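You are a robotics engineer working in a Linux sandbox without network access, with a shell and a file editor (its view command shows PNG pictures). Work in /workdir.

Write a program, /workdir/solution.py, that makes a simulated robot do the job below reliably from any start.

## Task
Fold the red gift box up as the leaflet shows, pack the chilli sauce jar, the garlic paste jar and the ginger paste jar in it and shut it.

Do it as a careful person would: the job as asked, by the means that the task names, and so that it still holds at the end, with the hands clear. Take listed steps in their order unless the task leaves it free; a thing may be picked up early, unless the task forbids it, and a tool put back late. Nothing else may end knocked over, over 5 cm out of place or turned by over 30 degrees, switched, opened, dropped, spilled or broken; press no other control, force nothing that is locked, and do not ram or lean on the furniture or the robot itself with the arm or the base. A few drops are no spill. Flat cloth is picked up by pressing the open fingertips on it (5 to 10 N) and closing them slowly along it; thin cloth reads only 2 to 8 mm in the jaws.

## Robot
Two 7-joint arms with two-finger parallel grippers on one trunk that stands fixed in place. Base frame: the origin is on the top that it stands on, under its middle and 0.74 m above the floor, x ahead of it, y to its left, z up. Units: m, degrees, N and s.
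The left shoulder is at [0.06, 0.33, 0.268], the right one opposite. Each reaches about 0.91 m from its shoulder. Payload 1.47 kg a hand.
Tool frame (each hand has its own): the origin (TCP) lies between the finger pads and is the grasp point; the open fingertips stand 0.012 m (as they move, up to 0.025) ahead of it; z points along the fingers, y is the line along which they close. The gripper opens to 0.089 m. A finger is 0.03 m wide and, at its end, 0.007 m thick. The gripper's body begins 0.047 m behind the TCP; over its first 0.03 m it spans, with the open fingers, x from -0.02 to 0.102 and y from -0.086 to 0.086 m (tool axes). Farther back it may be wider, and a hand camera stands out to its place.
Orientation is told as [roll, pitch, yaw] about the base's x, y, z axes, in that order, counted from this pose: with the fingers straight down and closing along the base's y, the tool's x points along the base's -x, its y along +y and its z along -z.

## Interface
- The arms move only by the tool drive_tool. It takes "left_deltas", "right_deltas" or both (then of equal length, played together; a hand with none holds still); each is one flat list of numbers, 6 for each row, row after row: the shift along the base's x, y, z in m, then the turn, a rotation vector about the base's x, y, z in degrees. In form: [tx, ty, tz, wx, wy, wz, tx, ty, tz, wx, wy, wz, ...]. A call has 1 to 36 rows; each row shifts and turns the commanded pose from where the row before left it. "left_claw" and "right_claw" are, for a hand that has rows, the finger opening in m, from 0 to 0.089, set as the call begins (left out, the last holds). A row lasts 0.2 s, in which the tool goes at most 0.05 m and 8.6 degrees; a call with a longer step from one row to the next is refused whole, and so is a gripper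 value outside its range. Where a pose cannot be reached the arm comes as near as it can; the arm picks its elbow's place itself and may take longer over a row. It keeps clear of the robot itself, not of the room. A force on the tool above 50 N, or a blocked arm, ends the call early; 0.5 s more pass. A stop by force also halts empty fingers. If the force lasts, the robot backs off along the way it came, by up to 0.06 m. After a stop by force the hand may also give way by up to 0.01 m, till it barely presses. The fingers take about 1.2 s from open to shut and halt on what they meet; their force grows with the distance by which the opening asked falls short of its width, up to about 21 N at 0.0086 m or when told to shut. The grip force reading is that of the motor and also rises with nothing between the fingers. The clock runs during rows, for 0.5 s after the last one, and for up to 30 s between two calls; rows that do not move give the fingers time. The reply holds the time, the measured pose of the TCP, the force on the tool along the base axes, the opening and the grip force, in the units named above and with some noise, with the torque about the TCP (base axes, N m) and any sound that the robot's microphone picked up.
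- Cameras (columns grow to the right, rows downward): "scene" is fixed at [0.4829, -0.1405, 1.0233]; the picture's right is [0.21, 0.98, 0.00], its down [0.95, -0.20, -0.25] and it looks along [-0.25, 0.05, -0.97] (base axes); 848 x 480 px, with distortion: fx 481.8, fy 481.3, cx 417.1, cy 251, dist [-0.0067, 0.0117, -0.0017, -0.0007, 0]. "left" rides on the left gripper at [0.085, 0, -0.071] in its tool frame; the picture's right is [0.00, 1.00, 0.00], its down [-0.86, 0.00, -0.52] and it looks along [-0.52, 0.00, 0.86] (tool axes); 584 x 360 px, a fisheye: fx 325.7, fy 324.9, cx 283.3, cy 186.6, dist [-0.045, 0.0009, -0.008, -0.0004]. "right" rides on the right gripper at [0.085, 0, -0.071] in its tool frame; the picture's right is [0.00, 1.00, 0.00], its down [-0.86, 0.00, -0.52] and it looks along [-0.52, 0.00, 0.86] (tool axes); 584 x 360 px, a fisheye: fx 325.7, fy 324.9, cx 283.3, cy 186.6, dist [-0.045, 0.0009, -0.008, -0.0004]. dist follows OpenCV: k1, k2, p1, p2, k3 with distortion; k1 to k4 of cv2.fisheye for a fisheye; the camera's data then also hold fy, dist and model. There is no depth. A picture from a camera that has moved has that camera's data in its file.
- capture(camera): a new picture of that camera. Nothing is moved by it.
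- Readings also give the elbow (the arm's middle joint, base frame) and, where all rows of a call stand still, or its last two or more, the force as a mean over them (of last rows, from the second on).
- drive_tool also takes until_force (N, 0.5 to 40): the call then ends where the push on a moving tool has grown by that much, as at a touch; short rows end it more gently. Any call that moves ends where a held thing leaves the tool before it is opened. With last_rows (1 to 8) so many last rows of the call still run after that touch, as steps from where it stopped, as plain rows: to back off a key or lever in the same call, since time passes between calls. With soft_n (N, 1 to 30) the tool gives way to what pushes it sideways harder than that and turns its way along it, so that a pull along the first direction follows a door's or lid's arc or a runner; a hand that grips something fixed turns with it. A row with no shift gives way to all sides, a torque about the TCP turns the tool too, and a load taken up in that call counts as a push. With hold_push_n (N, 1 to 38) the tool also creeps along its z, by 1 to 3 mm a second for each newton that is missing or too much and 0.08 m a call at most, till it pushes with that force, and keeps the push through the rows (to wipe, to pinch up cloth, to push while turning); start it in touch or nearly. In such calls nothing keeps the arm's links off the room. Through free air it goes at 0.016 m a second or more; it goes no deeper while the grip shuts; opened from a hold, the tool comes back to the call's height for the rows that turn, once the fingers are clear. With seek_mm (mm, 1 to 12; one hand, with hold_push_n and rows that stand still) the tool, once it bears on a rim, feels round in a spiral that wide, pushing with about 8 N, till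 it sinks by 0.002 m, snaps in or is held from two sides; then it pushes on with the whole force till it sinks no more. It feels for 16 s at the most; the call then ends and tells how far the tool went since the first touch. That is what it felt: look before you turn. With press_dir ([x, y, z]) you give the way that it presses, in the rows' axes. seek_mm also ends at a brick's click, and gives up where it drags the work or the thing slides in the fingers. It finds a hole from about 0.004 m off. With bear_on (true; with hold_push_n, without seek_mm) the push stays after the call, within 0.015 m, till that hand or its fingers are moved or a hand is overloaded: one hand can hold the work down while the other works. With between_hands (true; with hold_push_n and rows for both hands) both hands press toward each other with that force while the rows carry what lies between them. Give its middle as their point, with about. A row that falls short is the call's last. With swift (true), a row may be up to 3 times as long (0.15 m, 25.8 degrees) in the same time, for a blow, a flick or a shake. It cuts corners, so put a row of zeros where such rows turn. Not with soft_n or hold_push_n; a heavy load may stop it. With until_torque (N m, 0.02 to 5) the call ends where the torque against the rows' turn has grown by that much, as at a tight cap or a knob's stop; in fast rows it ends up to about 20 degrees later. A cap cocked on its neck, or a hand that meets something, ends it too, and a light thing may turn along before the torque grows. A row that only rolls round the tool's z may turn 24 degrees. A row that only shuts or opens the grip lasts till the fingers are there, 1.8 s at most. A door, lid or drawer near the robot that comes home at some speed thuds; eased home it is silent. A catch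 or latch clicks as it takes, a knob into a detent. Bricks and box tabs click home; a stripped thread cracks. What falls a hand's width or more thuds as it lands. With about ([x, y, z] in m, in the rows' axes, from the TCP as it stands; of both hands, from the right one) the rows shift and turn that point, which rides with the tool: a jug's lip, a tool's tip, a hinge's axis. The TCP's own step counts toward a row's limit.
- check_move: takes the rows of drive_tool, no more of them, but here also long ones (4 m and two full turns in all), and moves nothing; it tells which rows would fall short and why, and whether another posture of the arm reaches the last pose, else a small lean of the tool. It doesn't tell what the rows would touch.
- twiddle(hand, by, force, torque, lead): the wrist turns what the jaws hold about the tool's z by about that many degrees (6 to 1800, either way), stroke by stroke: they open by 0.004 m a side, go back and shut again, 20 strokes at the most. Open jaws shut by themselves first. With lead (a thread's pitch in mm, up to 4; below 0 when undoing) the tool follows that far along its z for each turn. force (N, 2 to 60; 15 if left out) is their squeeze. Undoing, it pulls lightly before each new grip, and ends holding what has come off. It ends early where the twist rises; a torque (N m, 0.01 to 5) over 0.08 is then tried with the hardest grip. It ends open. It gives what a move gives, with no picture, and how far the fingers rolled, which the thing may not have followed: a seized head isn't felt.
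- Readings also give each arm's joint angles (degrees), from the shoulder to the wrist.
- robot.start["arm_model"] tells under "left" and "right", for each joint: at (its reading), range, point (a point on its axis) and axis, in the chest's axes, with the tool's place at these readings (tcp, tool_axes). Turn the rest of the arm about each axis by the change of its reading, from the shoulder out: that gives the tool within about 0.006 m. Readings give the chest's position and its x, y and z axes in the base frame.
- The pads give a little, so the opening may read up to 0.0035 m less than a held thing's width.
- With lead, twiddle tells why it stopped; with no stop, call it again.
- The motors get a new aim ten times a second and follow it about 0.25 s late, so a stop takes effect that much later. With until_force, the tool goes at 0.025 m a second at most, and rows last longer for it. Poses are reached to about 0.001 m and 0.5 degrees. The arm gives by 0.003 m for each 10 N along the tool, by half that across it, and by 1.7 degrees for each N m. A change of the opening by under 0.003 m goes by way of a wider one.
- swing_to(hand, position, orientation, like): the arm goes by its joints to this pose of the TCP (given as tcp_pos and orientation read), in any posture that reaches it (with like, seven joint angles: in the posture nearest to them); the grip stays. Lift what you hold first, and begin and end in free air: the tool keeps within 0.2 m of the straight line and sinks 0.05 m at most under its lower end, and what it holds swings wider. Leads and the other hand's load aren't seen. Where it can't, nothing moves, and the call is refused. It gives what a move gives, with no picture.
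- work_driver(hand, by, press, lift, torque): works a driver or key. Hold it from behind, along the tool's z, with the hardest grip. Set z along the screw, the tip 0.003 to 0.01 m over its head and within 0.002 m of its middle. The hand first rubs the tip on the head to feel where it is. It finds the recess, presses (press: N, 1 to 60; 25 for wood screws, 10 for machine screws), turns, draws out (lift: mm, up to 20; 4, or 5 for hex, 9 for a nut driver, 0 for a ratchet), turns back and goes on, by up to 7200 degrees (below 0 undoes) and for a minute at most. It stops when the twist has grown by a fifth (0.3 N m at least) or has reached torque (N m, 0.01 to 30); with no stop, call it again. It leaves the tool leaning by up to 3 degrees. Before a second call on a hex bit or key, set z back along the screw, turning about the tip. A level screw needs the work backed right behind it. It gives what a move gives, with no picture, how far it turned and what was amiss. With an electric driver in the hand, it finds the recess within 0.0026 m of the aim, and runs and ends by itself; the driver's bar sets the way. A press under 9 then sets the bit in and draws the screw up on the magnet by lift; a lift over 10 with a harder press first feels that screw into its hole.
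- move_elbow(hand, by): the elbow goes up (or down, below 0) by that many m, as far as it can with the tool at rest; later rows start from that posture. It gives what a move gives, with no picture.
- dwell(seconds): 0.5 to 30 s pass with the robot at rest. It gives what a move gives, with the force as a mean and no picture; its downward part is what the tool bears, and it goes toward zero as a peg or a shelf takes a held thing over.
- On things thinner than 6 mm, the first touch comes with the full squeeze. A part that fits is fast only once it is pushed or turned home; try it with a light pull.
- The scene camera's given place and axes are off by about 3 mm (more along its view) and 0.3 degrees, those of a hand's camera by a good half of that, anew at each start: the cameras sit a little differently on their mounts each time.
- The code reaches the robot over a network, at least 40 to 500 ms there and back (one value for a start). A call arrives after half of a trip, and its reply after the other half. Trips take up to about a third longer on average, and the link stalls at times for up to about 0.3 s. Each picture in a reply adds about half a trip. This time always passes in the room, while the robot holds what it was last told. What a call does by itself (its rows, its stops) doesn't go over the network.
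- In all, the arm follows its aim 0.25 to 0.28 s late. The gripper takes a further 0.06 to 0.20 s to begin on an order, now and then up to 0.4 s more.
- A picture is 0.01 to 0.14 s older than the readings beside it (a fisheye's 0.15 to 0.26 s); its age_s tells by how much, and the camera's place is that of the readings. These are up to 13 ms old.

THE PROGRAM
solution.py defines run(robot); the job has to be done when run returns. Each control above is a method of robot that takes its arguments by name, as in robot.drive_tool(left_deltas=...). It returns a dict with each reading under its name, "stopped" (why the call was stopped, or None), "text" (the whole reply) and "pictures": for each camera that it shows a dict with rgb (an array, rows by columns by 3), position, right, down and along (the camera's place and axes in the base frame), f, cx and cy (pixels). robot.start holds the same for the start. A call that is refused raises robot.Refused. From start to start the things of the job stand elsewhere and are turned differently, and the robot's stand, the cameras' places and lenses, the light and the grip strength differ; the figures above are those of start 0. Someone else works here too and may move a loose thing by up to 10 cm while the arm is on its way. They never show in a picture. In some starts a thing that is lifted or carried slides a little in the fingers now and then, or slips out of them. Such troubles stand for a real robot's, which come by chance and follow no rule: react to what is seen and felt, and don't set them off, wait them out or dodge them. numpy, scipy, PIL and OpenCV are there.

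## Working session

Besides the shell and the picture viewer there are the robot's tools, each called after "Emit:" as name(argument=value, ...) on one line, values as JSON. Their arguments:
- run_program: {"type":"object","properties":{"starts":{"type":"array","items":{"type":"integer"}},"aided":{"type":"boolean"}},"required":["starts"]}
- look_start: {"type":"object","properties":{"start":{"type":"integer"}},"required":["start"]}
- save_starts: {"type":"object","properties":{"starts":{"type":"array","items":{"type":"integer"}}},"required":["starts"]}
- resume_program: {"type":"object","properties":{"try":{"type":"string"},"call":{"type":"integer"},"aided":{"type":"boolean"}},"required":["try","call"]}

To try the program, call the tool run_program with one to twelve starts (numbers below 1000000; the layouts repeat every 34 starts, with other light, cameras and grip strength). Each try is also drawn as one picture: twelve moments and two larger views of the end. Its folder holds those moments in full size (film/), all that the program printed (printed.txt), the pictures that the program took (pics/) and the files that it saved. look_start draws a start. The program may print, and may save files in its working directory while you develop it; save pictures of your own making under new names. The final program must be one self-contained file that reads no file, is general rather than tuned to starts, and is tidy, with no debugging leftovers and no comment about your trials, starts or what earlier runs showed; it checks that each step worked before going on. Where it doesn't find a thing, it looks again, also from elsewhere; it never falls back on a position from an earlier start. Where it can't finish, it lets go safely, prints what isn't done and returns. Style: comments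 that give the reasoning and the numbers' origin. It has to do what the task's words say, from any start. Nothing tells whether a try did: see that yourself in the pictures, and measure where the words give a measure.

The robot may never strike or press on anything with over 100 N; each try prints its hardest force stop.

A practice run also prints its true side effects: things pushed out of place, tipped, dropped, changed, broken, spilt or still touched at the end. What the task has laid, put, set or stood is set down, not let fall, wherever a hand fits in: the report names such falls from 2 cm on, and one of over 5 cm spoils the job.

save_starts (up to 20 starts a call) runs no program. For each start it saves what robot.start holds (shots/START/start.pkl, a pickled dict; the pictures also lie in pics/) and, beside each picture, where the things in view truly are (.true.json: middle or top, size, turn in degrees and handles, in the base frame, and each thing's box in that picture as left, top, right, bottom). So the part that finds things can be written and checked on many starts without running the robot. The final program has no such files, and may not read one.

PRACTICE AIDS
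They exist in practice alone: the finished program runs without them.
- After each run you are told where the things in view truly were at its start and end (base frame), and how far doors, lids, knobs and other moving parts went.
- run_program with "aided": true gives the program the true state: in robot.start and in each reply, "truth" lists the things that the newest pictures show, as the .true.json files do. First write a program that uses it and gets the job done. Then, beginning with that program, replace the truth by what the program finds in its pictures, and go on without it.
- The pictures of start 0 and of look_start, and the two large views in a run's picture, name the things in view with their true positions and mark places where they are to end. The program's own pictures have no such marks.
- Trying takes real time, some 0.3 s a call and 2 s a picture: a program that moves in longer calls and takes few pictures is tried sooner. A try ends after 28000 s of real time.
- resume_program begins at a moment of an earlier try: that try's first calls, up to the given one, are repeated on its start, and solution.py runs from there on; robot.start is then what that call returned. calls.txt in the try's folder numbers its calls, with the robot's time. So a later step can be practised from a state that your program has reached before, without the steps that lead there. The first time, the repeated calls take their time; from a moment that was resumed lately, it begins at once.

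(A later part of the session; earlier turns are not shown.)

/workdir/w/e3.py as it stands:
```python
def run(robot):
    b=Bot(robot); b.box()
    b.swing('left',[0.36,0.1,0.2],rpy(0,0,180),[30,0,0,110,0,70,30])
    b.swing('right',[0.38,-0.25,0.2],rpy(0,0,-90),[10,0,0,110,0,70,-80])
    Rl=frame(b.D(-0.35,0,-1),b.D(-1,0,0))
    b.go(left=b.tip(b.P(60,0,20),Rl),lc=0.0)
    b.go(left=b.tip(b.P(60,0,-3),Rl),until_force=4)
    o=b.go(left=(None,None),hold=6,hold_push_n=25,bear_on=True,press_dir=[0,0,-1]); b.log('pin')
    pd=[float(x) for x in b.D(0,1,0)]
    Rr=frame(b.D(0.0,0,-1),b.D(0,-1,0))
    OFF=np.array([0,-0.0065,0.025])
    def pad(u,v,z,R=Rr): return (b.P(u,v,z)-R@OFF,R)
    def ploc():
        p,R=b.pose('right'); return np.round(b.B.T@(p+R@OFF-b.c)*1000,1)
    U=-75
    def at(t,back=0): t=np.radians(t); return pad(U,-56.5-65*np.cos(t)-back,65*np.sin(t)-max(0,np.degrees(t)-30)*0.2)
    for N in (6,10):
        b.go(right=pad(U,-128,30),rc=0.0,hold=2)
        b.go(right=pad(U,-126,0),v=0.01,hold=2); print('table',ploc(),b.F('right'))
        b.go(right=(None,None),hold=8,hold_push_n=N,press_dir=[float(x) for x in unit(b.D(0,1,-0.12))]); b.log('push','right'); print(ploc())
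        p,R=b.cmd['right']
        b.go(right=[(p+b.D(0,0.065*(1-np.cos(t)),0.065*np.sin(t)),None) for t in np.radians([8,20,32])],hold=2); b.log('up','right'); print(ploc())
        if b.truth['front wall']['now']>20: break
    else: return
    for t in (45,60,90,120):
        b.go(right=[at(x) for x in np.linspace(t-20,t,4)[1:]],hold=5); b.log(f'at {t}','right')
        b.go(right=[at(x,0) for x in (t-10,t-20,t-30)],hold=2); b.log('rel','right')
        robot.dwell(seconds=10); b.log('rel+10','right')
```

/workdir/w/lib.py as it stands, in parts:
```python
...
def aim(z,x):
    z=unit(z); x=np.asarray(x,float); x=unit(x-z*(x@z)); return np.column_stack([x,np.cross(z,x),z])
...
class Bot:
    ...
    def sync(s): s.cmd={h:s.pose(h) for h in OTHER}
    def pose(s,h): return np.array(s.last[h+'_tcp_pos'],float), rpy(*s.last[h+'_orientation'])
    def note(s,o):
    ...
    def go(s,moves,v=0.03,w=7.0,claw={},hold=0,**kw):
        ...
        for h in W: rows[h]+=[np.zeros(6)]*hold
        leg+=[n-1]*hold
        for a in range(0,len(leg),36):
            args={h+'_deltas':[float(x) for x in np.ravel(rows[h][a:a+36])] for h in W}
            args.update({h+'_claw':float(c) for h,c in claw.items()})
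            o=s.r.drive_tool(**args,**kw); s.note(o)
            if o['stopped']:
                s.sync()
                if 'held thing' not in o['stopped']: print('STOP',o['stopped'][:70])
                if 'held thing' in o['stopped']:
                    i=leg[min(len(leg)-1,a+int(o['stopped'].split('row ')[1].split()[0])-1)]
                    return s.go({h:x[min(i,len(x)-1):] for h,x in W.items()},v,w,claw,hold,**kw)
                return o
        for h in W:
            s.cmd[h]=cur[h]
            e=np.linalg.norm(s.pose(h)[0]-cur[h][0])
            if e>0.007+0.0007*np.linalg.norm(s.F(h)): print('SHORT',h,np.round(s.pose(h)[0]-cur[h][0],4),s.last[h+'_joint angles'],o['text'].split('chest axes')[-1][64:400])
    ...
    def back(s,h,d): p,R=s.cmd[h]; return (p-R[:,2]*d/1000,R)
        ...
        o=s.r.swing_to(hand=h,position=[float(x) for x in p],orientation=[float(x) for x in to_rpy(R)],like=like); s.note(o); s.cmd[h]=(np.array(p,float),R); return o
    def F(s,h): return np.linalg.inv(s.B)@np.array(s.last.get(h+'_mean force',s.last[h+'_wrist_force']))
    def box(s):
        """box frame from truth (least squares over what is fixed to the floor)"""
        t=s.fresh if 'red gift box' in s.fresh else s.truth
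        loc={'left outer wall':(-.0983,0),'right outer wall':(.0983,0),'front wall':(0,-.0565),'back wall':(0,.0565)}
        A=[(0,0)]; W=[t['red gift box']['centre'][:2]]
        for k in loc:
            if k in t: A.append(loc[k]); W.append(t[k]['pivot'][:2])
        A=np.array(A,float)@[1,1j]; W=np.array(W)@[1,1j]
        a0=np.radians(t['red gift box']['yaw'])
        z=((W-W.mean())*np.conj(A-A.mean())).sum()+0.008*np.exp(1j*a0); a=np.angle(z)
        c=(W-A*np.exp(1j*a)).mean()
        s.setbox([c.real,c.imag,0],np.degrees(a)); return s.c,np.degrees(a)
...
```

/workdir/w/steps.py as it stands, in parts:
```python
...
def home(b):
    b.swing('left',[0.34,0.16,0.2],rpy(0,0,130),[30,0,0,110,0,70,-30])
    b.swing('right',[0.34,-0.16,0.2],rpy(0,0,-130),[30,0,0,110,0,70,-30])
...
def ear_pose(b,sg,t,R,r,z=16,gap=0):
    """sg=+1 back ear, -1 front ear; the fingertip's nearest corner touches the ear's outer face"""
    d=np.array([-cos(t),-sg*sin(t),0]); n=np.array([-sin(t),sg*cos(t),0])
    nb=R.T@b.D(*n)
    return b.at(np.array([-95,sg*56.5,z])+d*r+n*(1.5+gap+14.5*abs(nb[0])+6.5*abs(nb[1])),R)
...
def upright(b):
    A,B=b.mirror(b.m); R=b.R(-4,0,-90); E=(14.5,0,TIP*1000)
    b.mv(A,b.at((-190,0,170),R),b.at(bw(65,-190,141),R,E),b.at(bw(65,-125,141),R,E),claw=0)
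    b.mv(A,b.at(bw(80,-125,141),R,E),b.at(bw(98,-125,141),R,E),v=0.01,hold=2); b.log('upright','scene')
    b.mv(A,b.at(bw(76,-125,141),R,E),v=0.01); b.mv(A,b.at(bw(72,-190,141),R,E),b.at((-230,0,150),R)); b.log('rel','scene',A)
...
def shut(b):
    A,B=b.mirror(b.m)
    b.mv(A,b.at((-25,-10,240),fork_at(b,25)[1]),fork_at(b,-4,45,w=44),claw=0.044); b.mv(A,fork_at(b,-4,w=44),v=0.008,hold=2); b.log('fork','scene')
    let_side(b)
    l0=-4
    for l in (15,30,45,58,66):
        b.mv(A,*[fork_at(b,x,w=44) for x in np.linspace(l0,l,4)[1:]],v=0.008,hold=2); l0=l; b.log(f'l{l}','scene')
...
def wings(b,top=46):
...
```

```bash
mkdir -p /workdir/src && cd /workdir
cat > src/a_geometry.py <<'E'
"""Fold the red gift box up, pack the three jars in it and shut it.

The blank is a roll-end mailer. Folded card springs back to about 0.575 of the angle that it was
taken to, so whatever has to stay up by itself is first folded well past its place. The steps
follow the leaflet: front and back wall, ears, side walls rolled in till their tabs click; then
the jars; then tuck flap, wings and lid. After each step both hands stand back, and a model of the
card is fitted to the pictures to see where the box is and whether the step took.

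Lengths are in mm, angles in degrees and forces in N; metres appear only in calls to the robot.
"""
from typing import NamedTuple

import cv2
import numpy as np
from scipy.spatial.transform import Rotation

UP = np.array([0.0, 0.0, 1.0])
SIGN = {"left": 1, "right": -1}
SHOULDER = {"left": np.array([60.0, 330.0]), "right": np.array([60.0, -330.0])}

# Places on the shut fingers, in tool axes: they end 24.3 ahead of the TCP, 29 wide and 13 thick.
TIP = np.array([0.0, 0.0, 24.3])
FAR_EDGE = np.array([-14.5, 0.0, 24.3])  # the edge away from the hand's camera
NEAR_EDGE = np.array([14.5, 0.0, 24.3])
TCP = np.zeros(3)


class Trouble(Exception):
    """A step did not go as planned; the hands get clear and it is tried again."""


class Unfinished(Exception):
    """The job cannot go on."""


# ------------------------------------------------------------------------------------------------
# Geometry
# ------------------------------------------------------------------------------------------------

def sin(angle):
    return np.sin(np.radians(angle))


def cos(angle):
    return np.cos(np.radians(angle))


def tan(angle):
    return np.tan(np.radians(angle))


def wrap(angle):
    return (angle + 180) % 360 - 180


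def vec(*parts):
    return np.array(parts, float)


def length(vectors):
    return np.linalg.norm(vectors, axis=-1)


def unit(vectors):
    return vectors / np.maximum(length(vectors), 1e-9)[..., None]


def heading(angle):
    return vec(cos(angle), sin(angle), 0)


def rotation(rotvec):
    return Rotation.from_rotvec(rotvec, degrees=True).as_matrix()


def between(first, last, count):
    """Even steps from first (left out) to last."""
    return np.linspace(first, last, count + 1)[1:]


def tool_axes(top, camera):
    """Axes of a hand whose wrist lies towards `top` and whose camera lies towards `camera`."""
    z = -unit(top)
    x = unit(camera - z * (camera @ z))
    return np.column_stack([x, np.cross(z, x), z])


class Pose(NamedTuple):
    place: np.ndarray
    axes: np.ndarray

    def shifted(self, by):
        return Pose(self.place + by, self.axes)

    def drawn_back(self, by):
        return self.shifted(-by * self.axes[:, 2])

    def turned(self, rotvec, about):
        turn = rotation(rotvec)
        return Pose(about + turn @ (self.place - about), turn @ self.axes)

    def step_to(self, other):
        """Shift and rotation vector that lead to the other pose."""
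        turn = Rotation.from_matrix(other.axes @ self.axes.T).as_rotvec(degrees=True)
        return np.r_[other.place - self.place, turn]


# ------------------------------------------------------------------------------------------------
# The box
# ------------------------------------------------------------------------------------------------
# Box axes: u along the long side, v towards the lid, z up, from the middle of the floor's underside.
# All sizes are measured on the flat blank. The card is 3 thick and hinges at mid-thickness.

HALF_CARD = 1.5
WALL_HINGE, WALL = 56.5, 65.0  # front and back wall: v of the hinge, height
SIDE_HINGE, EAR_HINGE, WING_HINGE = 98.3, 95.0, 87.5  # u of the hinges
SIDE_END = 233.5  # u of the flat side flap's end
LID = 109.4  # from the lid's hinge to the tuck flap's


class Panel(NamedTuple):
    parent: str
    hinge: tuple  # a point (u, v) of the crease
    axis: tuple  # a positive turn about it folds the panel up and in
    outline: list


def blank_panels():
    """The blank's panels, parents first. Names ending in - and + lie towards -u and +u."""
    def mirrored(half):
        return half + [(-u, v) for u, v in reversed(half)]

    def strip(u0, v0, u1, v1):
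        return [(u0, -v0), (u1, -v1), (u1, v1), (u0, v0)]

    panels = {
        "floor": Panel("", (0, 0), (0, 0), mirrored([(98.3, -56.5), (98.3, 56.5)])),
        "front": Panel("floor", (0, -56.5), (-1, 0), mirrored([(95, -121.5), (95, -56.5)])),
        "back": Panel("floor", (0, 56.5), (1, 0), mirrored([(95, 56.5), (95, 121.5)])),
        "lid": Panel("back", (0, 121.5), (1, 0), mirrored([(87.5, 121.5), (87.5, 231)])),
        "flap": Panel("lid", (0, 231), (1, 0), mirrored([(82, 231), (82, 280), (70, 292)])),
    }
    ear = [(95, 60), (147, 60), (147, 104), (123, 119), (95, 119)]
    wing = [(87.5, 125), (95, 125), (120, 142), (143, 170), (143, 208), (87.5, 228)]
    for sign, end in ((-1, "-"), (1, "+")):
        for name, parent, hinge, outline in (
                ("front ear", "front", 95, [(u, -v) for u, v in ear]),
                ("back ear", "back", 95, ear),
                ("wing", "lid", 87.5, wing),
                ("outer", "floor", 98.3, strip(98.3, 57.5, 163.4, 57.5)),
                ("ridge", "outer" + end, 163.4, strip(163.4, 55, 170, 55)),
                ("inner", "ridge" + end, 170, strip(170, 54, 233.5, 51))):
            panels[name + end] = Panel(parent, (sign * hinge, 0), (0, -sign),
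                                       [(sign * u, v) for u, v in outline])
    return panels


PANELS = blank_panels()


def panel_places(folds):
    """For each panel the turn and shift that take it from the flat blank to its folded place."""
    places = {"": (np.eye(3), np.zeros(3))}
    for name, panel in PANELS.items():
        fold = rotation(vec(*panel.axis, 0) * folds[name])
        hinge = vec(*panel.hinge, HALF_CARD)
        turn, shift = places[panel.parent]
        places[name] = (turn @ fold, shift + turn @ (hinge - fold @ hinge))
    return places


class Box:
    """Where the box is and how far each crease is folded.

    Every step is written once, for a `worker` hand at -u and a `helper` hand at +u. With
    side = -1 the u axis is mirrored and the hands change parts.
    """

    def __init__(self, centre, yaw):
        self.centre, self.yaw, self.side = vec(centre[0], centre[1], 0), yaw, 1
        self.folds = dict.fromkeys(PANELS, 0.0)

    def face(self, side):
        """Choose the side to work on; returns (worker, helper)."""
        self.side = side
        return ("right", "left") if side > 0 else ("left", "right")

    def near(self, name):
        """The name of such a panel on the worker's side."""
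        return name + ("-" if self.side > 0 else "+")

    @property
    def axes(self):
        return rotation(UP * self.yaw) * [self.side, 1, 1]

    def way(self, direction):
        return self.axes @ np.asarray(direction, float)

    def point(self, place):
        return self.centre + self.way(place)

    def lean(self, to_u, to_v, camera=-90):
        """Fingers down, the wrist leaning by these angles; camera towards 0 = +u, -90 = the front."""
        return tool_axes(self.way([tan(to_u), tan(to_v), 1]), self.way(heading(camera)))

    def put(self, place, axes, part=TIP):
        """The pose that brings this part of the hand to this place of the box."""
        return Pose(self.point(place) - axes @ part, axes)

    def place_of(self, pose, part=TIP):
        return self.axes.T @ (pose.place + pose.axes @ part - self.centre)


def on_wall(end, angle, u, reach, gap=0.0):
    """A place `gap` outside the back (end = 1) or front (-1) wall's plane, `reach` from its hinge."""
    out = gap + HALF_CARD
    return vec(u, end * (WALL_HINGE + reach * cos(angle) + out * sin(angle)),
               HALF_CARD + reach * sin(angle) - out * cos(angle))


def on_lid(tilt, u, reach, inside=0.0, back_wall=88.0):
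    """A place `inside` the lid's mid-plane; the lid's tilt counts forward from upright."""
    return vec(u, WALL_HINGE + WALL * cos(back_wall) - reach * sin(tilt) - inside * cos(tilt),
               HALF_CARD + WALL * sin(back_wall) + reach * cos(tilt) - inside * sin(tilt))


def finger_depth(axes, normal):
    """How far the shut fingertips' nearest corner stands out from their middle along a normal."""
    return np.abs(axes.T @ normal) @ [14.5, 6.5, 0]


E
cat > src/b_arms.py <<'E'
# ------------------------------------------------------------------------------------------------
# The arms
# ------------------------------------------------------------------------------------------------

FINGERS_DOWN = np.diag([-1.0, 1.0, -1.0])  # the tool's axes at orientation [0, 0, 0]
MAX_ROWS = 36


def as_rows(steps):
    return [float(x) for step in steps for x in (*step[:3] / 1000, *step[3:])]


class Arms:
    """Moves by poses instead of by rows, and keeps the latest readings."""

    def __init__(self, robot):
        self.robot = robot
        self.reading = robot.start
        self.clicks = 0
        # Rows count from the commanded pose, which under load is not the measured one.
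        self.aim = {hand: self.pose(hand) for hand in SIGN}

    def note(self, reply):
        self.reading = reply
        self.clicks += sum(line.count("click") for line in reply["text"].splitlines()
                           if line.startswith("heard"))

    def pose(self, hand):
        turn = Rotation.from_euler("xyz", self.reading[hand + "_orientation"], degrees=True)
        return Pose(1000 * np.array(self.reading[hand + "_tcp_pos"]), turn.as_matrix() @ FINGERS_DOWN)

    def force(self, hand):
        return np.array(self.reading.get(hand + "_mean force", self.reading[hand + "_wrist_force"]))

    def width(self, hand):
        return 1000 * self.reading[hand + "_width"]

    def go(self, hand, *poses, jaws=None, **options):
        """Move one hand through poses; see move()."""
        return self.move({hand: list(poses) or [self.aim[hand]]},
                         jaws={} if jaws is None else {hand: jaws}, **options)

    def move(self, paths, jaws=None, step=30, hold=0, touch=None, carrying=False):
        """Move the hands together through their poses, `step` mm a row at most.

        `hold` still rows follow, for the fingers or for a steady force reading. With `touch` the
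        move ends where the push has grown by that much; returns whether it ran to its end.
        """
        legs = max(map(len, paths.values()))
        paths = {hand: path + path[-1:] * (legs - len(path)) for hand, path in paths.items()}
        rows, leg_of_row = self.cut_into_rows(paths, step, hold)
        options = {hand + "_claw": float(width) / 1000 for hand, width in (jaws or {}).items()}
        if touch:
            options["until_force"] = touch
        for first in range(0, len(leg_of_row), MAX_ROWS):
            deltas = {hand + "_deltas": as_rows(rows[hand][first:first + MAX_ROWS]) for hand in paths}
            self.note(self.robot.drive_tool(**deltas, **options))
            stopped = self.reading["stopped"]
            if not stopped:
                continue
            self.aim.update({hand: self.pose(hand) for hand in paths})
            if "held thing" in stopped and not carrying:
                # Card that brushes both fingers and leaves them counts as a held thing, too.
                row = first + int(stopped.split("row ")[1].split()[0].strip(",.:;")) - 1
                leg = leg_of_row[min(row, len(leg_of_row) - 1)]
                return self.move({hand: path[leg:] for hand, path in paths.items()},
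                                 jaws, step, hold, touch)
            if touch and "held thing" not in stopped:
                return False
            raise Trouble(stopped)
        for hand, path in paths.items():
            self.aim[hand] = path[-1]
            # The arm and its fingers give by up to 0.7 mm for each newton.
            miss = length(self.pose(hand).place - path[-1].place) - 0.7 * length(self.force(hand))
            if miss > 8:
                self.aim[hand] = self.pose(hand)
                raise Trouble(f"the {hand} hand fell {miss:.0f} mm short")
        return True

    def cut_into_rows(self, paths, step, hold):
        rows, leg_of_row = {hand: [] for hand in paths}, []
        for leg in range(max(map(len, paths.values()))):
            steps = {hand: (path[leg - 1] if leg else self.aim[hand]).step_to(path[leg])
                     for hand, path in paths.items()}
            count = int(np.ceil(max(max(length(s[:3]) / step, length(s[3:]) / 7, 0.5)
                                    for s in steps.values()) - 1e-6))
            for hand in paths:
                rows[hand] += [steps[hand] / count] * count
            leg_of_row += [leg] * count
        for hand in paths:
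            rows[hand] += [np.zeros(6)] * hold
        return rows, leg_of_row + leg_of_row[-1:] * hold

    def settle(self):
        """With both hands in free air, mend any offset that a stop has left in their aims."""
        wanted = {hand: [aim] for hand, aim in self.aim.items()
                  if length(aim.place - self.pose(hand).place) > 2.5}
        if wanted:
            self.aim.update({hand: self.pose(hand) for hand in wanted})
            self.move(wanted, hold=2)

    def swing(self, hand, pose):
        """Go by the joints, into a posture with the elbow up and the last joint near its middle."""
        orientation = Rotation.from_matrix(pose.axes @ FINGERS_DOWN).as_euler("xyz", degrees=True)
        self.note(self.robot.swing_to(hand=hand, position=(pose.place / 1000).tolist(),
                                      orientation=orientation.tolist(), like=[30, 0, 0, 110, 0, 70, 0]))
        self.aim[hand] = self.pose(hand) if self.reading["stopped"] else pose

    def can_follow(self, hand, poses):
        """Whether the arm gets through these poses without meeting its limits or the robot."""
        steps = [a.step_to(b) for a, b in zip([self.aim[hand]] + poses, poses)]
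        try:
            verdict = self.robot.check_move(**{hand + "_deltas": as_rows(steps)})
        except self.robot.Refused:
            return False
        return "fall short" not in verdict["text"]

    def press(self, hand, wanted):
        """Build up a push on the card by small steps, till the force on the tool is `wanted`.

        Card slides on the table once the sideways force passes 0.4 of the downward one, so the
        sideways part is kept in proportion all the way. The gains are about half the arm's give.
        """
        for _ in range(16):
            force = self.force(hand)
            error = wanted - force
            if length(error) < 2.5:
                break
            error[:2] = wanted[:2] * min(1, force[2] / wanted[2]) - force[:2]
            error[2] = np.clip(error[2], -7, 7 if length(error[:2]) < 2 + 0.15 * force[2] else 1)
            self.go(hand, self.aim[hand].shifted(-error * [0.25, 0.25, 0.45]), step=2, hold=2)
        if self.force(hand)[2] < 0.6 * wanted[2]:
            raise Trouble("the card could not be held down")

    def pinch(self, hand, least, most, what):
        self.go(hand, jaws=0, hold=6)
        if not least < self.width(hand) < most:
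            raise Trouble(f"the {what} is not in the jaws")


E
```

```text
(no output)
```

```bash
cd /workdir && cat > src/e_folding.py <<'E'
# ------------------------------------------------------------------------------------------------
# Folding
# ------------------------------------------------------------------------------------------------
# The box is worked on at x = 245 to 280, where both arms are at ease and its middle stays over a
# table that ends 300 ahead of the robot. Its lid points at the robot: yaw 90.

class Folding(Bench):
    """The leaflet's steps. Each begins and ends with both hands clear of the box."""

    def pin(self, hand, u, v, axes, force, z=3.0):
        """Hold the flat card down with shut fingers."""
        self.arms.go(hand, self.box.put((u, v, z + 9), axes), jaws=0, hold=2)
        self.check_box_is_still_there()
        self.arms.go(hand, self.box.put((u, v, z - 2), axes), step=3, hold=2)
        self.arms.press(hand, self.box.way(force))

    def unpin(self, hand, height):
        """Ease the push off first, so that the card is not flicked away."""
        pose = Pose(self.arms.pose(hand).place, self.arms.aim[hand].axes)
        self.arms.go(hand, pose.shifted(4 * UP), pose.drawn_back(height))

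    def pin_floor(self, hand):
        # Leaning forward keeps the wrist off the raised lid.
        box, axes = self.box, self.box.lean(5, -15)
        self.arms.go(hand, box.put((62, -30, 130), axes), box.put((62, 0, 90), axes), jaws=0)
        self.pin(hand, 62, 20, axes, (0, 0, 22), z=7)

    def take_hold(self, hand, above, grip, what, thickness):
        """Come down over an upright wall with open jaws and shut them on it."""
        self.arms.go(hand, *above, jaws=44, hold=2)
        self.check_box_is_still_there()
        if not self.arms.go(hand, grip, step=15, touch=10):
            raise Trouble(f"a finger landed on the {what}")
        self.arms.pinch(hand, thickness - 2, thickness + 4, what)

    def slide_box(self, hand, centre, yaw):
        """The hand that holds the box slides it over the table."""
        box, pose = self.box, self.arms.aim[hand]
        shift, turn = vec(*centre, 0) - box.centre, wrap(yaw - box.yaw)
        count = int(max(2, abs(turn) / 4))
        self.arms.go(hand, *[pose.turned(UP * turn * t, box.centre).shifted(shift * t)
                             for t in between(0, 1, count)], step=12, hold=1)
        box.centre, box.yaw = vec(*centre, 0), yaw

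    # --- front and back wall ---------------------------------------------------------------------

    def raise_front_wall(self):
        """No finger gets under the flat card, so the wall is lifted by friction on its cut edge."""
        box, arms = self.box, self.arms
        worker, helper = box.face(side_to_begin_on(box))
        pinning = box.lean(8, 5, camera=180)
        arms.move({worker: [box.put((-110, -150, 120), box.lean(0, 0))],
                   helper: [box.put((10, 28, 70), pinning)]}, jaws={worker: 0, helper: 0})
        # The pin leans against the push to come, and stands nearly in line with it.
        self.pin(helper, 10, 28, pinning, (0, 5, 30))
        if box.folds["front"] < 15:
            self.lift_front_edge(worker)
        else:
            arms.go(worker, box.put((-35, -140, 60), box.lean(0, -12), FAR_EDGE),
                    box.put((-35, -135, 10), box.lean(0, -12), FAR_EDGE),
                    box.put((-35, -105, 20), box.lean(0, -12), FAR_EDGE), step=15)
        # On to 105 degrees, from where the wall springs back to 56 and can be gripped from above.
        arms.go(worker, box.put((-35, -75, 47), box.lean(0, -12), FAR_EDGE),
                box.put((-35, -41, 48), box.lean(0, -22), FAR_EDGE), step=8, hold=2)
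        arms.go(worker, box.put((-35, -115, 60), box.lean(0, -12), FAR_EDGE), step=15)
        self.unpin(helper, 90)
        box.folds["front"] = 56

    def lift_front_edge(self, hand):
        # The crease needs 3 N at the edge; at a friction of 0.5, a push of 11 N carries that well.
        box, arms, push = self.box, self.arms, 11.0

        def outward(angle):
            return vec(0, -cos(angle), sin(angle))

        def finger(angle, squeeze, z):
            place = vec(-35, -WALL_HINGE, z) + (WALL - squeeze) * outward(angle)
            return box.put(place, box.lean(0, 0), FAR_EDGE)

        def height():
            return box.place_of(arms.pose(hand), FAR_EDGE)[2]

        squeeze = -10.0
        arms.go(hand, finger(0, squeeze, 25))
        arms.go(hand, finger(0, squeeze, 2), step=10, hold=2)
        z, felt = np.clip(2 - height(), -2, 2), 0.0
        for _ in range(16):
            squeeze += min(4 if squeeze < -3 else 2.5, max(0.8, (push - felt) / 2))
            arms.go(hand, finger(0, squeeze, z), hold=2)
            force = box.axes.T @ arms.force(hand)
            felt = -force[1] - 0.5 * max(force[2], 0)  # less what may be friction on the table
            if felt > push - 1 and height() < 1.3:
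                break
            # The fingertip rises as it is loaded, and would ride over the 3 mm edge.
            if height() > 0.6:
                z -= 0.7 * height()
            elif force[2] > 2.5:
                z += 0.2 * force[2]
        for start in (0, 16, 32):
            arms.go(hand, *[finger(angle, squeeze, z) for angle in between(start, start + 16, 4)], hold=2)
            felt = arms.force(hand) @ box.way(outward(start + 16))
            if felt < 2:
                raise Trouble("the finger slipped off the front wall's edge")
            squeeze += 0.3 * (push - felt)

    def front_wall_grip(self, wall, floor=0.0, above=0.0):
        """Fingertips 25 up the front wall, which stands at `wall` while the floor is lifted."""
        wall += max(0, floor - 40) / 4
        hinge = vec(-45, WALL_HINGE * (1 - 2 * cos(floor)), HALF_CARD + 2 * WALL_HINGE * sin(floor))
        return self.box.put(hinge + (25 + above) * vec(0, -cos(wall), sin(wall)),
                            self.box.lean(0, wall - 90, camera=0))

    def raise_back_wall(self):
        """The back wall's crease is broken the other way round: it is pinned and the floor lifted."""
        box, arms = self.box, self.arms
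        side = side_to_begin_on(box)
        worker, helper = box.face(side)
        wall = 68  # between the sprung wall's angle and upright
        pinning = box.lean(0, 17, camera=180)
        arms.go(helper, Pose(vec(250, 220 * side, 200), hand_pose(0, 0, 0, -90 * side, 0).axes), jaws=0)
        self.take_hold(worker, [self.front_wall_grip(wall, above=90), self.front_wall_grip(wall, above=55)],
                       self.front_wall_grip(wall), "front wall", 3)
        self.slide_box(worker, (BACK_WALL_X, 40 * side), 90)
        pinning = box.lean(0, 17, camera=180)
        arms.go(helper, box.put((20, 106, 60), pinning))
        self.pin(helper, 20, 106, pinning, (0, 0, 18))
        arms.go(worker, *[self.front_wall_grip(wall, floor) for floor in between(0, 88, 15)], step=12, hold=2)
        arms.go(worker, *[self.front_wall_grip(wall, floor) for floor in between(88, 46, 7)], step=12, hold=2)
        self.unpin(helper, 40)
        arms.go(helper, Pose(vec(280, 260 * side, 220), box.lean(0, 0)))
        box.folds["back"] = 46
        arms.go(worker, *[self.front_wall_grip(wall, floor) for floor in between(46, 0, 6)], step=12)
        self.slide_box(worker, (OVERFOLD_X, 40 * side), 90)
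        # The leaning lid nearly tips the blank over backwards, so it is pinned before it is let go.
        self.pin_side_flap(helper)
        arms.go(worker, jaws=40, hold=3)
        arms.go(worker, self.front_wall_grip(wall, above=70))
        self.push_back_wall_over(worker)
        self.unpin(helper, 110)

    def pin_side_flap(self, hand):
        axes = self.box.lean(5, -5)
        self.arms.go(hand, self.box.put((208, 30, 60), axes), jaws=0)
        self.pin(hand, 208, 30, axes, (0, 0, 25))

    def overfold_back_wall(self):
        worker, helper = self.box.face(side_to_begin_on(self.box))
        self.pin_side_flap(helper)
        self.push_back_wall_over(worker)
        self.unpin(helper, 110)

    def push_back_wall_over(self, hand):
        """Push on the lid's wing while the wall is steep, then slide down onto the wall itself."""
        box, arms, axes = self.box, self.arms, self.box.lean(-4, 0)

        def behind_wing(angle, reach, u=-132, by=(0, 0, 0)):
            return box.put(on_wall(1, angle, u, reach) + by, axes, NEAR_EDGE)

        def on_back(angle, gap):
            return box.put(on_wall(1, angle, -40, 54, gap), box.lean(0, 5, camera=0))

        arms.go(hand, box.put((-150, -40, 200), axes), box.put((-215, 60, 200), axes),
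                box.put((-190, 170, 190), axes), jaws=0)
        arms.go(hand, behind_wing(35, 156, by=(0, 12, 45)), behind_wing(35, 156, by=(0, 12, -22)), step=15)
        arms.go(hand, *[behind_wing(angle, 156, by=-UP * np.interp(angle, [35, 50, 90], [22, 18, 15]))
                        for angle in np.linspace(35, 90, 10)],
                *[behind_wing(angle, 141, np.interp(angle, [90, 130], [-132, -115]))
                  for angle in np.linspace(90, 140, 9)], step=15, hold=2)
        way_in = [box.put(on_wall(1, 139, -80, 125, 6), box.lean(0, 0, camera=-45)),
                  box.put(on_wall(1, 138, -50, 90, 4), box.lean(0, 5, camera=0))]
        arms.go(hand, *way_in, on_back(137, 3), step=10, hold=2)
        self.crush(hand, lambda angle: on_back(angle, 2), TIP, 30)
        arms.go(hand, on_back(150, 3), *reversed(way_in),
                box.put(on_wall(1, 138, -120, 141, 3), axes, NEAR_EDGE), step=10)
        arms.go(hand, *[behind_wing(angle, 141) for angle in np.linspace(130, 70, 7)],
                behind_wing(70, 141, -185), box.put((-190, -100, 170), axes), step=15)
        box.folds.update({"back": 80, "back ear-": -10, "back ear+": -10})

    def crush(self, hand, pose_at, part, height):
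        """Past 134 degrees a wall's ears bear on the side flaps. Push on to 150, told by the
        fingertip's height: the wall then stays at about 80, and the ears are not bent far back."""
        angle = 146
        for _ in range(8):
            self.arms.go(hand, pose_at(angle), step=3, hold=2)
            too_high = self.box.place_of(self.arms.pose(hand), part)[2] - height
            if too_high < 0.8 or length(self.arms.force(hand)) > 32:
                return
            angle += np.clip(2 * too_high, 2, 9)

    def overfold_front_wall(self):
        box, arms = self.box, self.arms
        worker, helper = box.face(side_to_begin_on(box))
        axes = box.lean(-8, -15)

        def on_front(angle):
            return box.put(on_wall(-1, angle, -62, 54), axes, FAR_EDGE)

        self.pin_floor(helper)
        arms.go(worker, box.put((-62, -140, 120), axes), box.put((-62, -140, 12), axes), jaws=0)
        arms.go(worker, box.put((-62, -108, 20), axes, FAR_EDGE), box.put((-62, -78, 42), axes, FAR_EDGE),
                *map(on_front, (100, 115, 130)), step=12, hold=2)
        self.crush(worker, on_front, FAR_EDGE, 29)
        arms.go(worker, *map(on_front, (150, 130, 110, 90, 70)), box.put((-62, -120, 100), axes), step=12)
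        self.unpin(helper, 110)
        box.folds.update({"front": 80, "front ear-": -10, "front ear+": -10})

    # --- ears ------------------------------------------------------------------------------------

    def move_by_front_wall(self, centre, yaw):
        box, arms = self.box, self.arms
        hand, _ = box.face(1 if box.centre[1] < 0 else -1)
        via = box.put((-120, -90, 130), box.lean(0, -5, camera=-45))
        self.take_hold(hand, [via, self.front_wall_grip(86, above=70)], self.front_wall_grip(86), "front wall", 3)
        self.slide_box(hand, centre, yaw)
        arms.go(hand, jaws=40, hold=3)
        arms.go(hand, self.front_wall_grip(86, above=80), box.put((-130, -90, 140), box.lean(0, -5)))

    def fold_ears(self, side):
        """Sweep the ears of one side flat against their walls, so that they stay at 90."""
        box = self.box
        centre, yaw = ear_place(side)
        if length(box.centre[:2] - centre) > 15 or abs(wrap(box.yaw - yaw)) > 5:
            self.move_by_front_wall(centre, yaw)
            self.watch()
        worker, helper = box.face(side)
        self.pin_floor(helper)
        # The back ear goes first, as the finger's way to it leads past the front ear's place.
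        for end, name in ((1, box.near("back ear")), (-1, box.near("front ear"))):
            if box.folds[name] < EAR_IN:
                self.sweep_ear(worker, end)
                box.folds[name] = 92
        self.unpin(helper, 110)

    def ear_pose(self, end, angle):
        """A fingertip on the ear's outer face, leaning so that the hand clears walls and lid."""
        box = self.box
        if end > 0:
            axes = box.lean(-np.interp(angle, [45, 120, 165], [42, 22, 12]),
                            -np.interp(angle, [30, 90, 130, 165], [0, 14, 18, 22]))
        else:
            axes = box.lean(-np.interp(angle, [0, 70, 110, 165], [10, 22, 22, 12]),
                            -np.interp(angle, [0, 60, 120], [12, 6, 0]))
        along, normal = vec(-cos(angle), -end * sin(angle), 0), vec(-sin(angle), end * cos(angle), 0)
        reach = np.interp(angle, [20, 70, 120, 160], [43, 37, 35, 49])
        return box.put(vec(-EAR_HINGE, end * WALL_HINGE, 14) + reach * along
                       + (HALF_CARD + finger_depth(axes, box.way(normal))) * normal, axes)

    def sweep_ear(self, hand, end):
        box, arms = self.box, self.arms
        start = self.ear_pose(end, 0).shifted(box.way((0, 33 * end, 0)))
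        if end > 0:
            arms.go(hand, box.put((-200, -10, 100), start.axes), box.put((-200, 100, 70), start.axes), jaws=0)
            arms.go(hand, start.shifted(box.way((-30, 0, 20))), start, step=15)
        else:
            arms.go(hand, start.shifted(75 * UP), jaws=0)
            arms.go(hand, start, step=15)
        arms.go(hand, *[self.ear_pose(end, angle) for angle in np.linspace(0, 173, 14)], step=12, hold=2)
        arms.go(hand, *[self.ear_pose(end, angle) for angle in between(173, 80, 6)], step=12)
        arms.go(hand, arms.aim[hand].shifted(box.way((-45, 0, 70))))

    # --- side walls ------------------------------------------------------------------------------

    def hold_side_wall(self, hand, depth=42):
        """Pinch the finished side wall at +u, three layers of card; leaning forward, off the lid."""
        def grip(above):
            return self.box.put((95, 2 - above / 2, depth + above), self.box.lean(0, -35))

        self.take_hold(hand, [grip(120), grip(80 - depth + 12)], grip(0), "side wall", 9)

    def let_go_of_wall(self, hand):
        self.arms.go(hand, jaws=32, hold=4)
        self.arms.go(hand, self.arms.aim[hand].drawn_back(85))

    def fold_side(self, side):
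        """Raise the side flap, roll it in over the ears and push its tabs into the floor's slots."""
        box, arms = self.box, self.arms
        worker, helper = box.face(side)
        other_side_done = -side in self.latched
        if other_side_done:
            self.hold_side_wall(helper, depth=28)
        else:
            def grip(above):
                return box.put((68, -57.5 - 0.03 * above, 48 + above), box.lean(0, -2), TCP)

            self.take_hold(helper, [box.put((100, -90, 130), box.lean(0, -5, camera=-70)), grip(55)],
                           grip(0), "front wall", 3)
        self.slide_box(helper, *side_place(side))
        self.look()
        if not other_side_done:
            self.set_back_wall_upright(worker)
        self.raise_side_flap(worker, helper, 100 if other_side_done else SIDE_END)
        if self.roll_in(worker):
            self.latched.add(side)
            box.folds.update({box.near("outer"): 90, box.near("ridge"): 81, box.near("inner"): 99})
        self.let_go_of_wall(worker)
        arms.go(worker, box.put((-190, -70, 170), box.lean(0, -5)))
        if other_side_done:
            self.slide_box(helper, *PACKING_PLACE)
        self.let_go_of_wall(helper)

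    def set_back_wall_upright(self, hand):
        """Under 84 degrees the back ear's top corner stands proud and jams the ridge over it."""
        box, arms, axes = self.box, self.arms, self.box.lean(-4, 0)

        def behind_wing(angle, u):
            return box.put(on_wall(1, angle, u, 141), axes, NEAR_EDGE)

        arms.go(hand, box.put((-190, 0, 170), axes), behind_wing(65, -190), behind_wing(65, -125), jaws=0)
        arms.go(hand, behind_wing(80, -125), behind_wing(98, -125), step=10, hold=2)
        arms.go(hand, behind_wing(76, -125), step=10)
        arms.go(hand, behind_wing(72, -190), box.put((-230, 0, 150), axes))
        box.folds["back"] = 84

    def raise_side_flap(self, worker, helper, pivot):
        """The helper tips the box about u = pivot till the flap's end is 36 up; a finger goes under it."""
        box, arms = self.box, self.arms
        inner_face = vec(0, 6.5 * self.inner_finger(), TIP[2])

        def finger(place, lean):
            return box.put(place, box.lean(-lean, -5), inner_face)

        def under_flap(angle, reach, lean):
            return finger((-SIDE_HINGE - reach * cos(angle) - HALF_CARD * sin(angle), -3,
                           HALF_CARD + reach * sin(angle) - HALF_CARD * cos(angle)), lean)

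        level = arms.aim[helper]
        tipping = np.cross(box.way((-1, 0, 0)), UP) * np.degrees(36 / (pivot + SIDE_END))
        arms.move({worker: [finger((-262, -3, 120), 28), finger((-255, -3, 40), 28)],
                   helper: [level, level.turned(tipping, box.point((pivot, 0, 0)))]}, jaws={worker: 0})
        arms.go(worker, finger((-248, -3, 10), 28), finger((-226, -3, 10), 28), step=12)
        arms.move({worker: [under_flap(13, 126, 28)], helper: [level.shifted(-UP)]}, step=8)
        arms.go(worker, *[under_flap(*where) for where in (
            (25, 124, 28), (40, 122, 28), (55, 120, 26), (67, 117, 22), (79, 114, 16), (91, 112, 10))],
            step=12, hold=2)

    def inner_finger(self):
        """The sign of the tool's y axis at the worker's finger that is nearer the box."""
        return np.sign(self.box.lean(0, 0)[:, 1] @ self.box.way((1, 0, 0)))

    def roll_in(self, hand):
        """Fold the inner wall over and down; returns whether both tabs clicked home."""
        box, arms = self.box, self.arms
        edge = vec(14.5, 0, 24)

        def pushing_over(angle, reach, out, forward):
            """Jaws open by 50, the outside of the inner finger on the inner wall."""
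            place = (-SIDE_HINGE + reach * sin(angle) - HALF_CARD * cos(angle), 10,
                     WALL + HALF_CARD + reach * cos(angle) + HALF_CARD * sin(angle))
            return box.put(place, box.lean(-out, -forward), vec(14.5, 31.5 * self.inner_finger(), 22.8))

        def astride(u, z):
            # Leaning 25 forward, the palm will meet the ridge over the middle of the wall.
            return box.put((u, 10, z), box.lean(0, -25), edge)

        arms.go(hand, pushing_over(15, 44, 15, 8), jaws=50, hold=4)
        arms.go(hand, *[pushing_over(*where) for where in (
            (30, 44, 15, 12), (45, 44, 12, 16), (60, 44, 8, 20), (75, 46, 4, 25))], step=8)
        # The outer finger now stays on the outer wall, and the inner one follows the inner wall's arc.
        for angle, reach in ((0, 42), (30, 43), (48, 46), (63, 51)):
            width = 8.2 + reach * cos(angle) + HALF_CARD * sin(angle)
            z = 68.5 - reach * sin(angle) + HALF_CARD * cos(angle)
            arms.go(hand, astride(-100.7 + width / 2, z), jaws=width, step=5, hold=2)
        clicks = arms.clicks
        # The hand rises as the jaws shut: that lets the tabs ride over the floor to their slots.
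        for u, z, width in ((-90, 27, 17), (-94, 33, 8), (-95, 36, 0)):
            arms.go(hand, astride(u, z), jaws=width, step=1, hold=2)
            if arms.width(hand) < 13:
                break
        for push in (22, 28, 32):
            # The palm presses the ridge flat; loose jaws only guide, tight ones would take the push.
            arms.go(hand, astride(-95, 12), jaws=11.5, step=4, hold=2)
            for z in (7, 4.5, 2.5, 0.5, -1.5, -3, -4.5, -6):
                if arms.clicks >= clicks + 2 or arms.force(hand)[2] > push:
                    break
                arms.go(hand, astride(-95, z), step=3, hold=2)
            arms.go(hand, jaws=0, hold=6)
            arms.go(hand, astride(-95, box.place_of(arms.pose(hand), edge)[2] + 0.5), step=2, hold=2)
            if arms.clicks >= clicks + 2:
                return True
        return False

    # --- lid -------------------------------------------------------------------------------------

    def crease_tuck_flap(self):
        """Grip the flap and turn it to 112. It stays at 60, with spring enough to hold the lid shut."""
        box, arms = self.box, self.arms
        worker, helper = box.face(1)

        def grip(lid, flap, above=0):
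            along = vec(0, -sin(flap), cos(flap))
            return box.put(on_lid(lid, -40, LID, back_wall=85) + along * (16 + above),
                           tool_axes(box.way(along), box.way((-1, 0, 0))))

        self.hold_side_wall(helper)
        self.slide_box(helper, *PACKING_PLACE)
        arms.go(worker, box.put((-170, -20, 270), box.lean(0, -5, camera=-135)), grip(-5, -5, 65), jaws=64)
        if not arms.go(worker, grip(-5, -5), step=15, touch=6):
            raise Trouble("a finger landed on the tuck flap")
        arms.pinch(worker, 1, 7, "tuck flap")
        arms.go(worker, *[grip(*angles) for angles in between((-5, -5), (-20, 95), 8)], step=12, hold=2)
        arms.go(worker, *[grip(*angles) for angles in between((-20, 95), (5, 65), 3)], step=12)
        box.folds["flap"] = 60
        arms.go(worker, jaws=35, hold=3)
        arms.go(worker, grip(5, 65, 70), box.put((-150, -40, 220), box.lean(0, -15, camera=-130)))
        self.let_go_of_wall(helper)

    def wing_grips(self, wing, lid, jaws_at=None, above=0.0, lean=30.0, back_wall=84.0):
        """Both hands' poses on their wings; they come down along the lid, leaning clear of the flap."""
        box, poses = self.box, {}
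        up_the_lid, off_the_lid = vec(0, -sin(lid), cos(lid)), vec(0, -cos(lid), -sin(lid))
        for hand, end in zip(box.face(1), (-1, 1)):
            along, across = (vec(end * cos(angle), 0, 0) + off_the_lid * sin(angle)
                             for angle in (wing, jaws_at or wing))
            top = up_the_lid * cos(lean) + across * sin(lean)
            place = on_lid(lid, end * WING_HINGE, 68, back_wall=back_wall) + 36 * along + above * top
            poses[hand] = box.put(place, tool_axes(box.way(top), box.way(across)))
        return poses

    def move_both(self, pairs, **options):
        return self.arms.move({hand: [pair[hand] for pair in pairs] for hand in SIGN}, **options)

    def shut_lid(self):
        self.lead_wings_in()
        self.lead_flap_in()
        self.press_lid_down()

    def lead_wings_in(self):
        """Sprung wings would land on the side walls, so both are held square while the lid tilts."""
        box = self.box
        worker, helper = box.face(1)
        via = {worker: box.put((-150, -40, 200), box.lean(0, -20, camera=-110)),
               helper: box.put((150, -40, 200), box.lean(0, -20, camera=-70))}
        # The jaws come already turned by 42, which spares the wrists; shutting, they turn the wings.
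        self.move_both([via, self.wing_grips(0, -3, jaws_at=42, above=50)], jaws=dict.fromkeys(SIGN, 60), hold=2)
        self.check_box_is_still_there()
        self.move_both([self.wing_grips(0, -3, jaws_at=42)], step=15)
        self.move_both([self.wing_grips(38, -3, jaws_at=42)], jaws=dict.fromkeys(SIGN, 0), step=3, hold=3)
        if not all(1 < self.arms.width(hand) < 7 for hand in SIGN):
            raise Trouble("a wing is not in the jaws")
        self.move_both([self.wing_grips(wing, lid, lean=lean, back_wall=wall) for wing, lid, lean, wall
                        in np.linspace((42, -3, 30, 84), (92, 5, 35, 87), 5)], step=12)
        self.move_both([self.wing_grips(92, lid, lean=lean, back_wall=87)
                        for lid, lean in between((5, 35), (46, 30), 9)], step=8, hold=2)
        box.folds.update({"back": 88, "lid": 44, "wing-": 88, "wing+": 88})

    def finger_on_lid(self, tilt, gap=0.0):
        box = self.box
        axes = box.lean(np.interp(tilt, [65, 85], [25, 8]), np.interp(tilt, [45, 90], [10, -5]))
        depth = finger_depth(axes, box.way((0, cos(tilt), sin(tilt))))
        return box.put(on_lid(tilt, 52, 88, -HALF_CARD - gap - depth), axes)

    def fork(self, tilt, flap, above=0.0):
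        """Pose and opening of jaws that stand astride the fold of lid and flap, 41 down either."""
        half = (180 - flap) / 2
        top = vec(0, -sin(tilt - half), cos(tilt - half))
        place = on_lid(tilt, -38, LID) + top * (HALF_CARD / sin(half) - 41 * cos(half) + above)
        axes = tool_axes(self.box.way(top), self.box.way((-1, 0, 0)))
        return self.box.put(place, axes, vec(0, 0, 22)), 2 * 41 * sin(half)

    def lead_flap_in(self):
        """The flap has to be bent past 102 to get inside the front wall; a fork does that without
        pushing the box away. A finger keeps the lid from springing up while the hands change."""
        box, arms = self.box, self.arms
        worker, helper = box.face(1)
        arms.go(helper, jaws=16, hold=3)
        arms.go(helper, arms.aim[helper].drawn_back(70), step=15)
        arms.go(helper, box.put((150, -70, 190), box.lean(10, -30)),
                box.put((100, 10, 200), self.finger_on_lid(45).axes), self.finger_on_lid(45, 25), jaws=0)
        arms.go(helper, self.finger_on_lid(45), step=8)
        arms.go(worker, jaws=16, hold=3)
        arms.go(worker, arms.aim[worker].drawn_back(70), step=15)
        arms.go(worker, box.put((-130, -80, 200), box.lean(0, -25, camera=-120)), self.fork(45, 60, 55)[0], jaws=76)
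        for tilt, flap in ((45, 60), (46, 78), (47, 92), (49, 103), (52, 114)):
            pose, width = self.fork(tilt, flap)
            arms.go(worker, pose, jaws=width, step=8, hold=2)
        self.move_both([{worker: self.fork(tilt, 114)[0], helper: self.finger_on_lid(tilt)} for tilt in (58, 65)],
                       step=5, hold=2)
        arms.go(worker, jaws=65, hold=3)
        arms.go(worker, self.fork(65, 114, 60)[0], box.put((-170, -30, 220), box.lean(0, -10, camera=-140)))
        box.folds.update({"back": 90, "lid": 64, "flap": 102})

    def press_lid_down(self):
        """Friction of wings and flap keeps the lid where it is put; 3 N move it, more means a jam."""
        box, arms = self.box, self.arms
        _, hand = box.face(1)
        for tilt in (72, 80, 86, 90, 93):
            arms.go(hand, self.finger_on_lid(tilt), step=5, hold=2)
            if arms.force(hand)[2] > 12:
                break
        arms.go(hand, arms.aim[hand].drawn_back(20), step=4)
        arms.go(hand, arms.aim[hand].drawn_back(60))
        box.folds.update({"lid": 90, "flap": 89})


E
```

```text
(no output)
```

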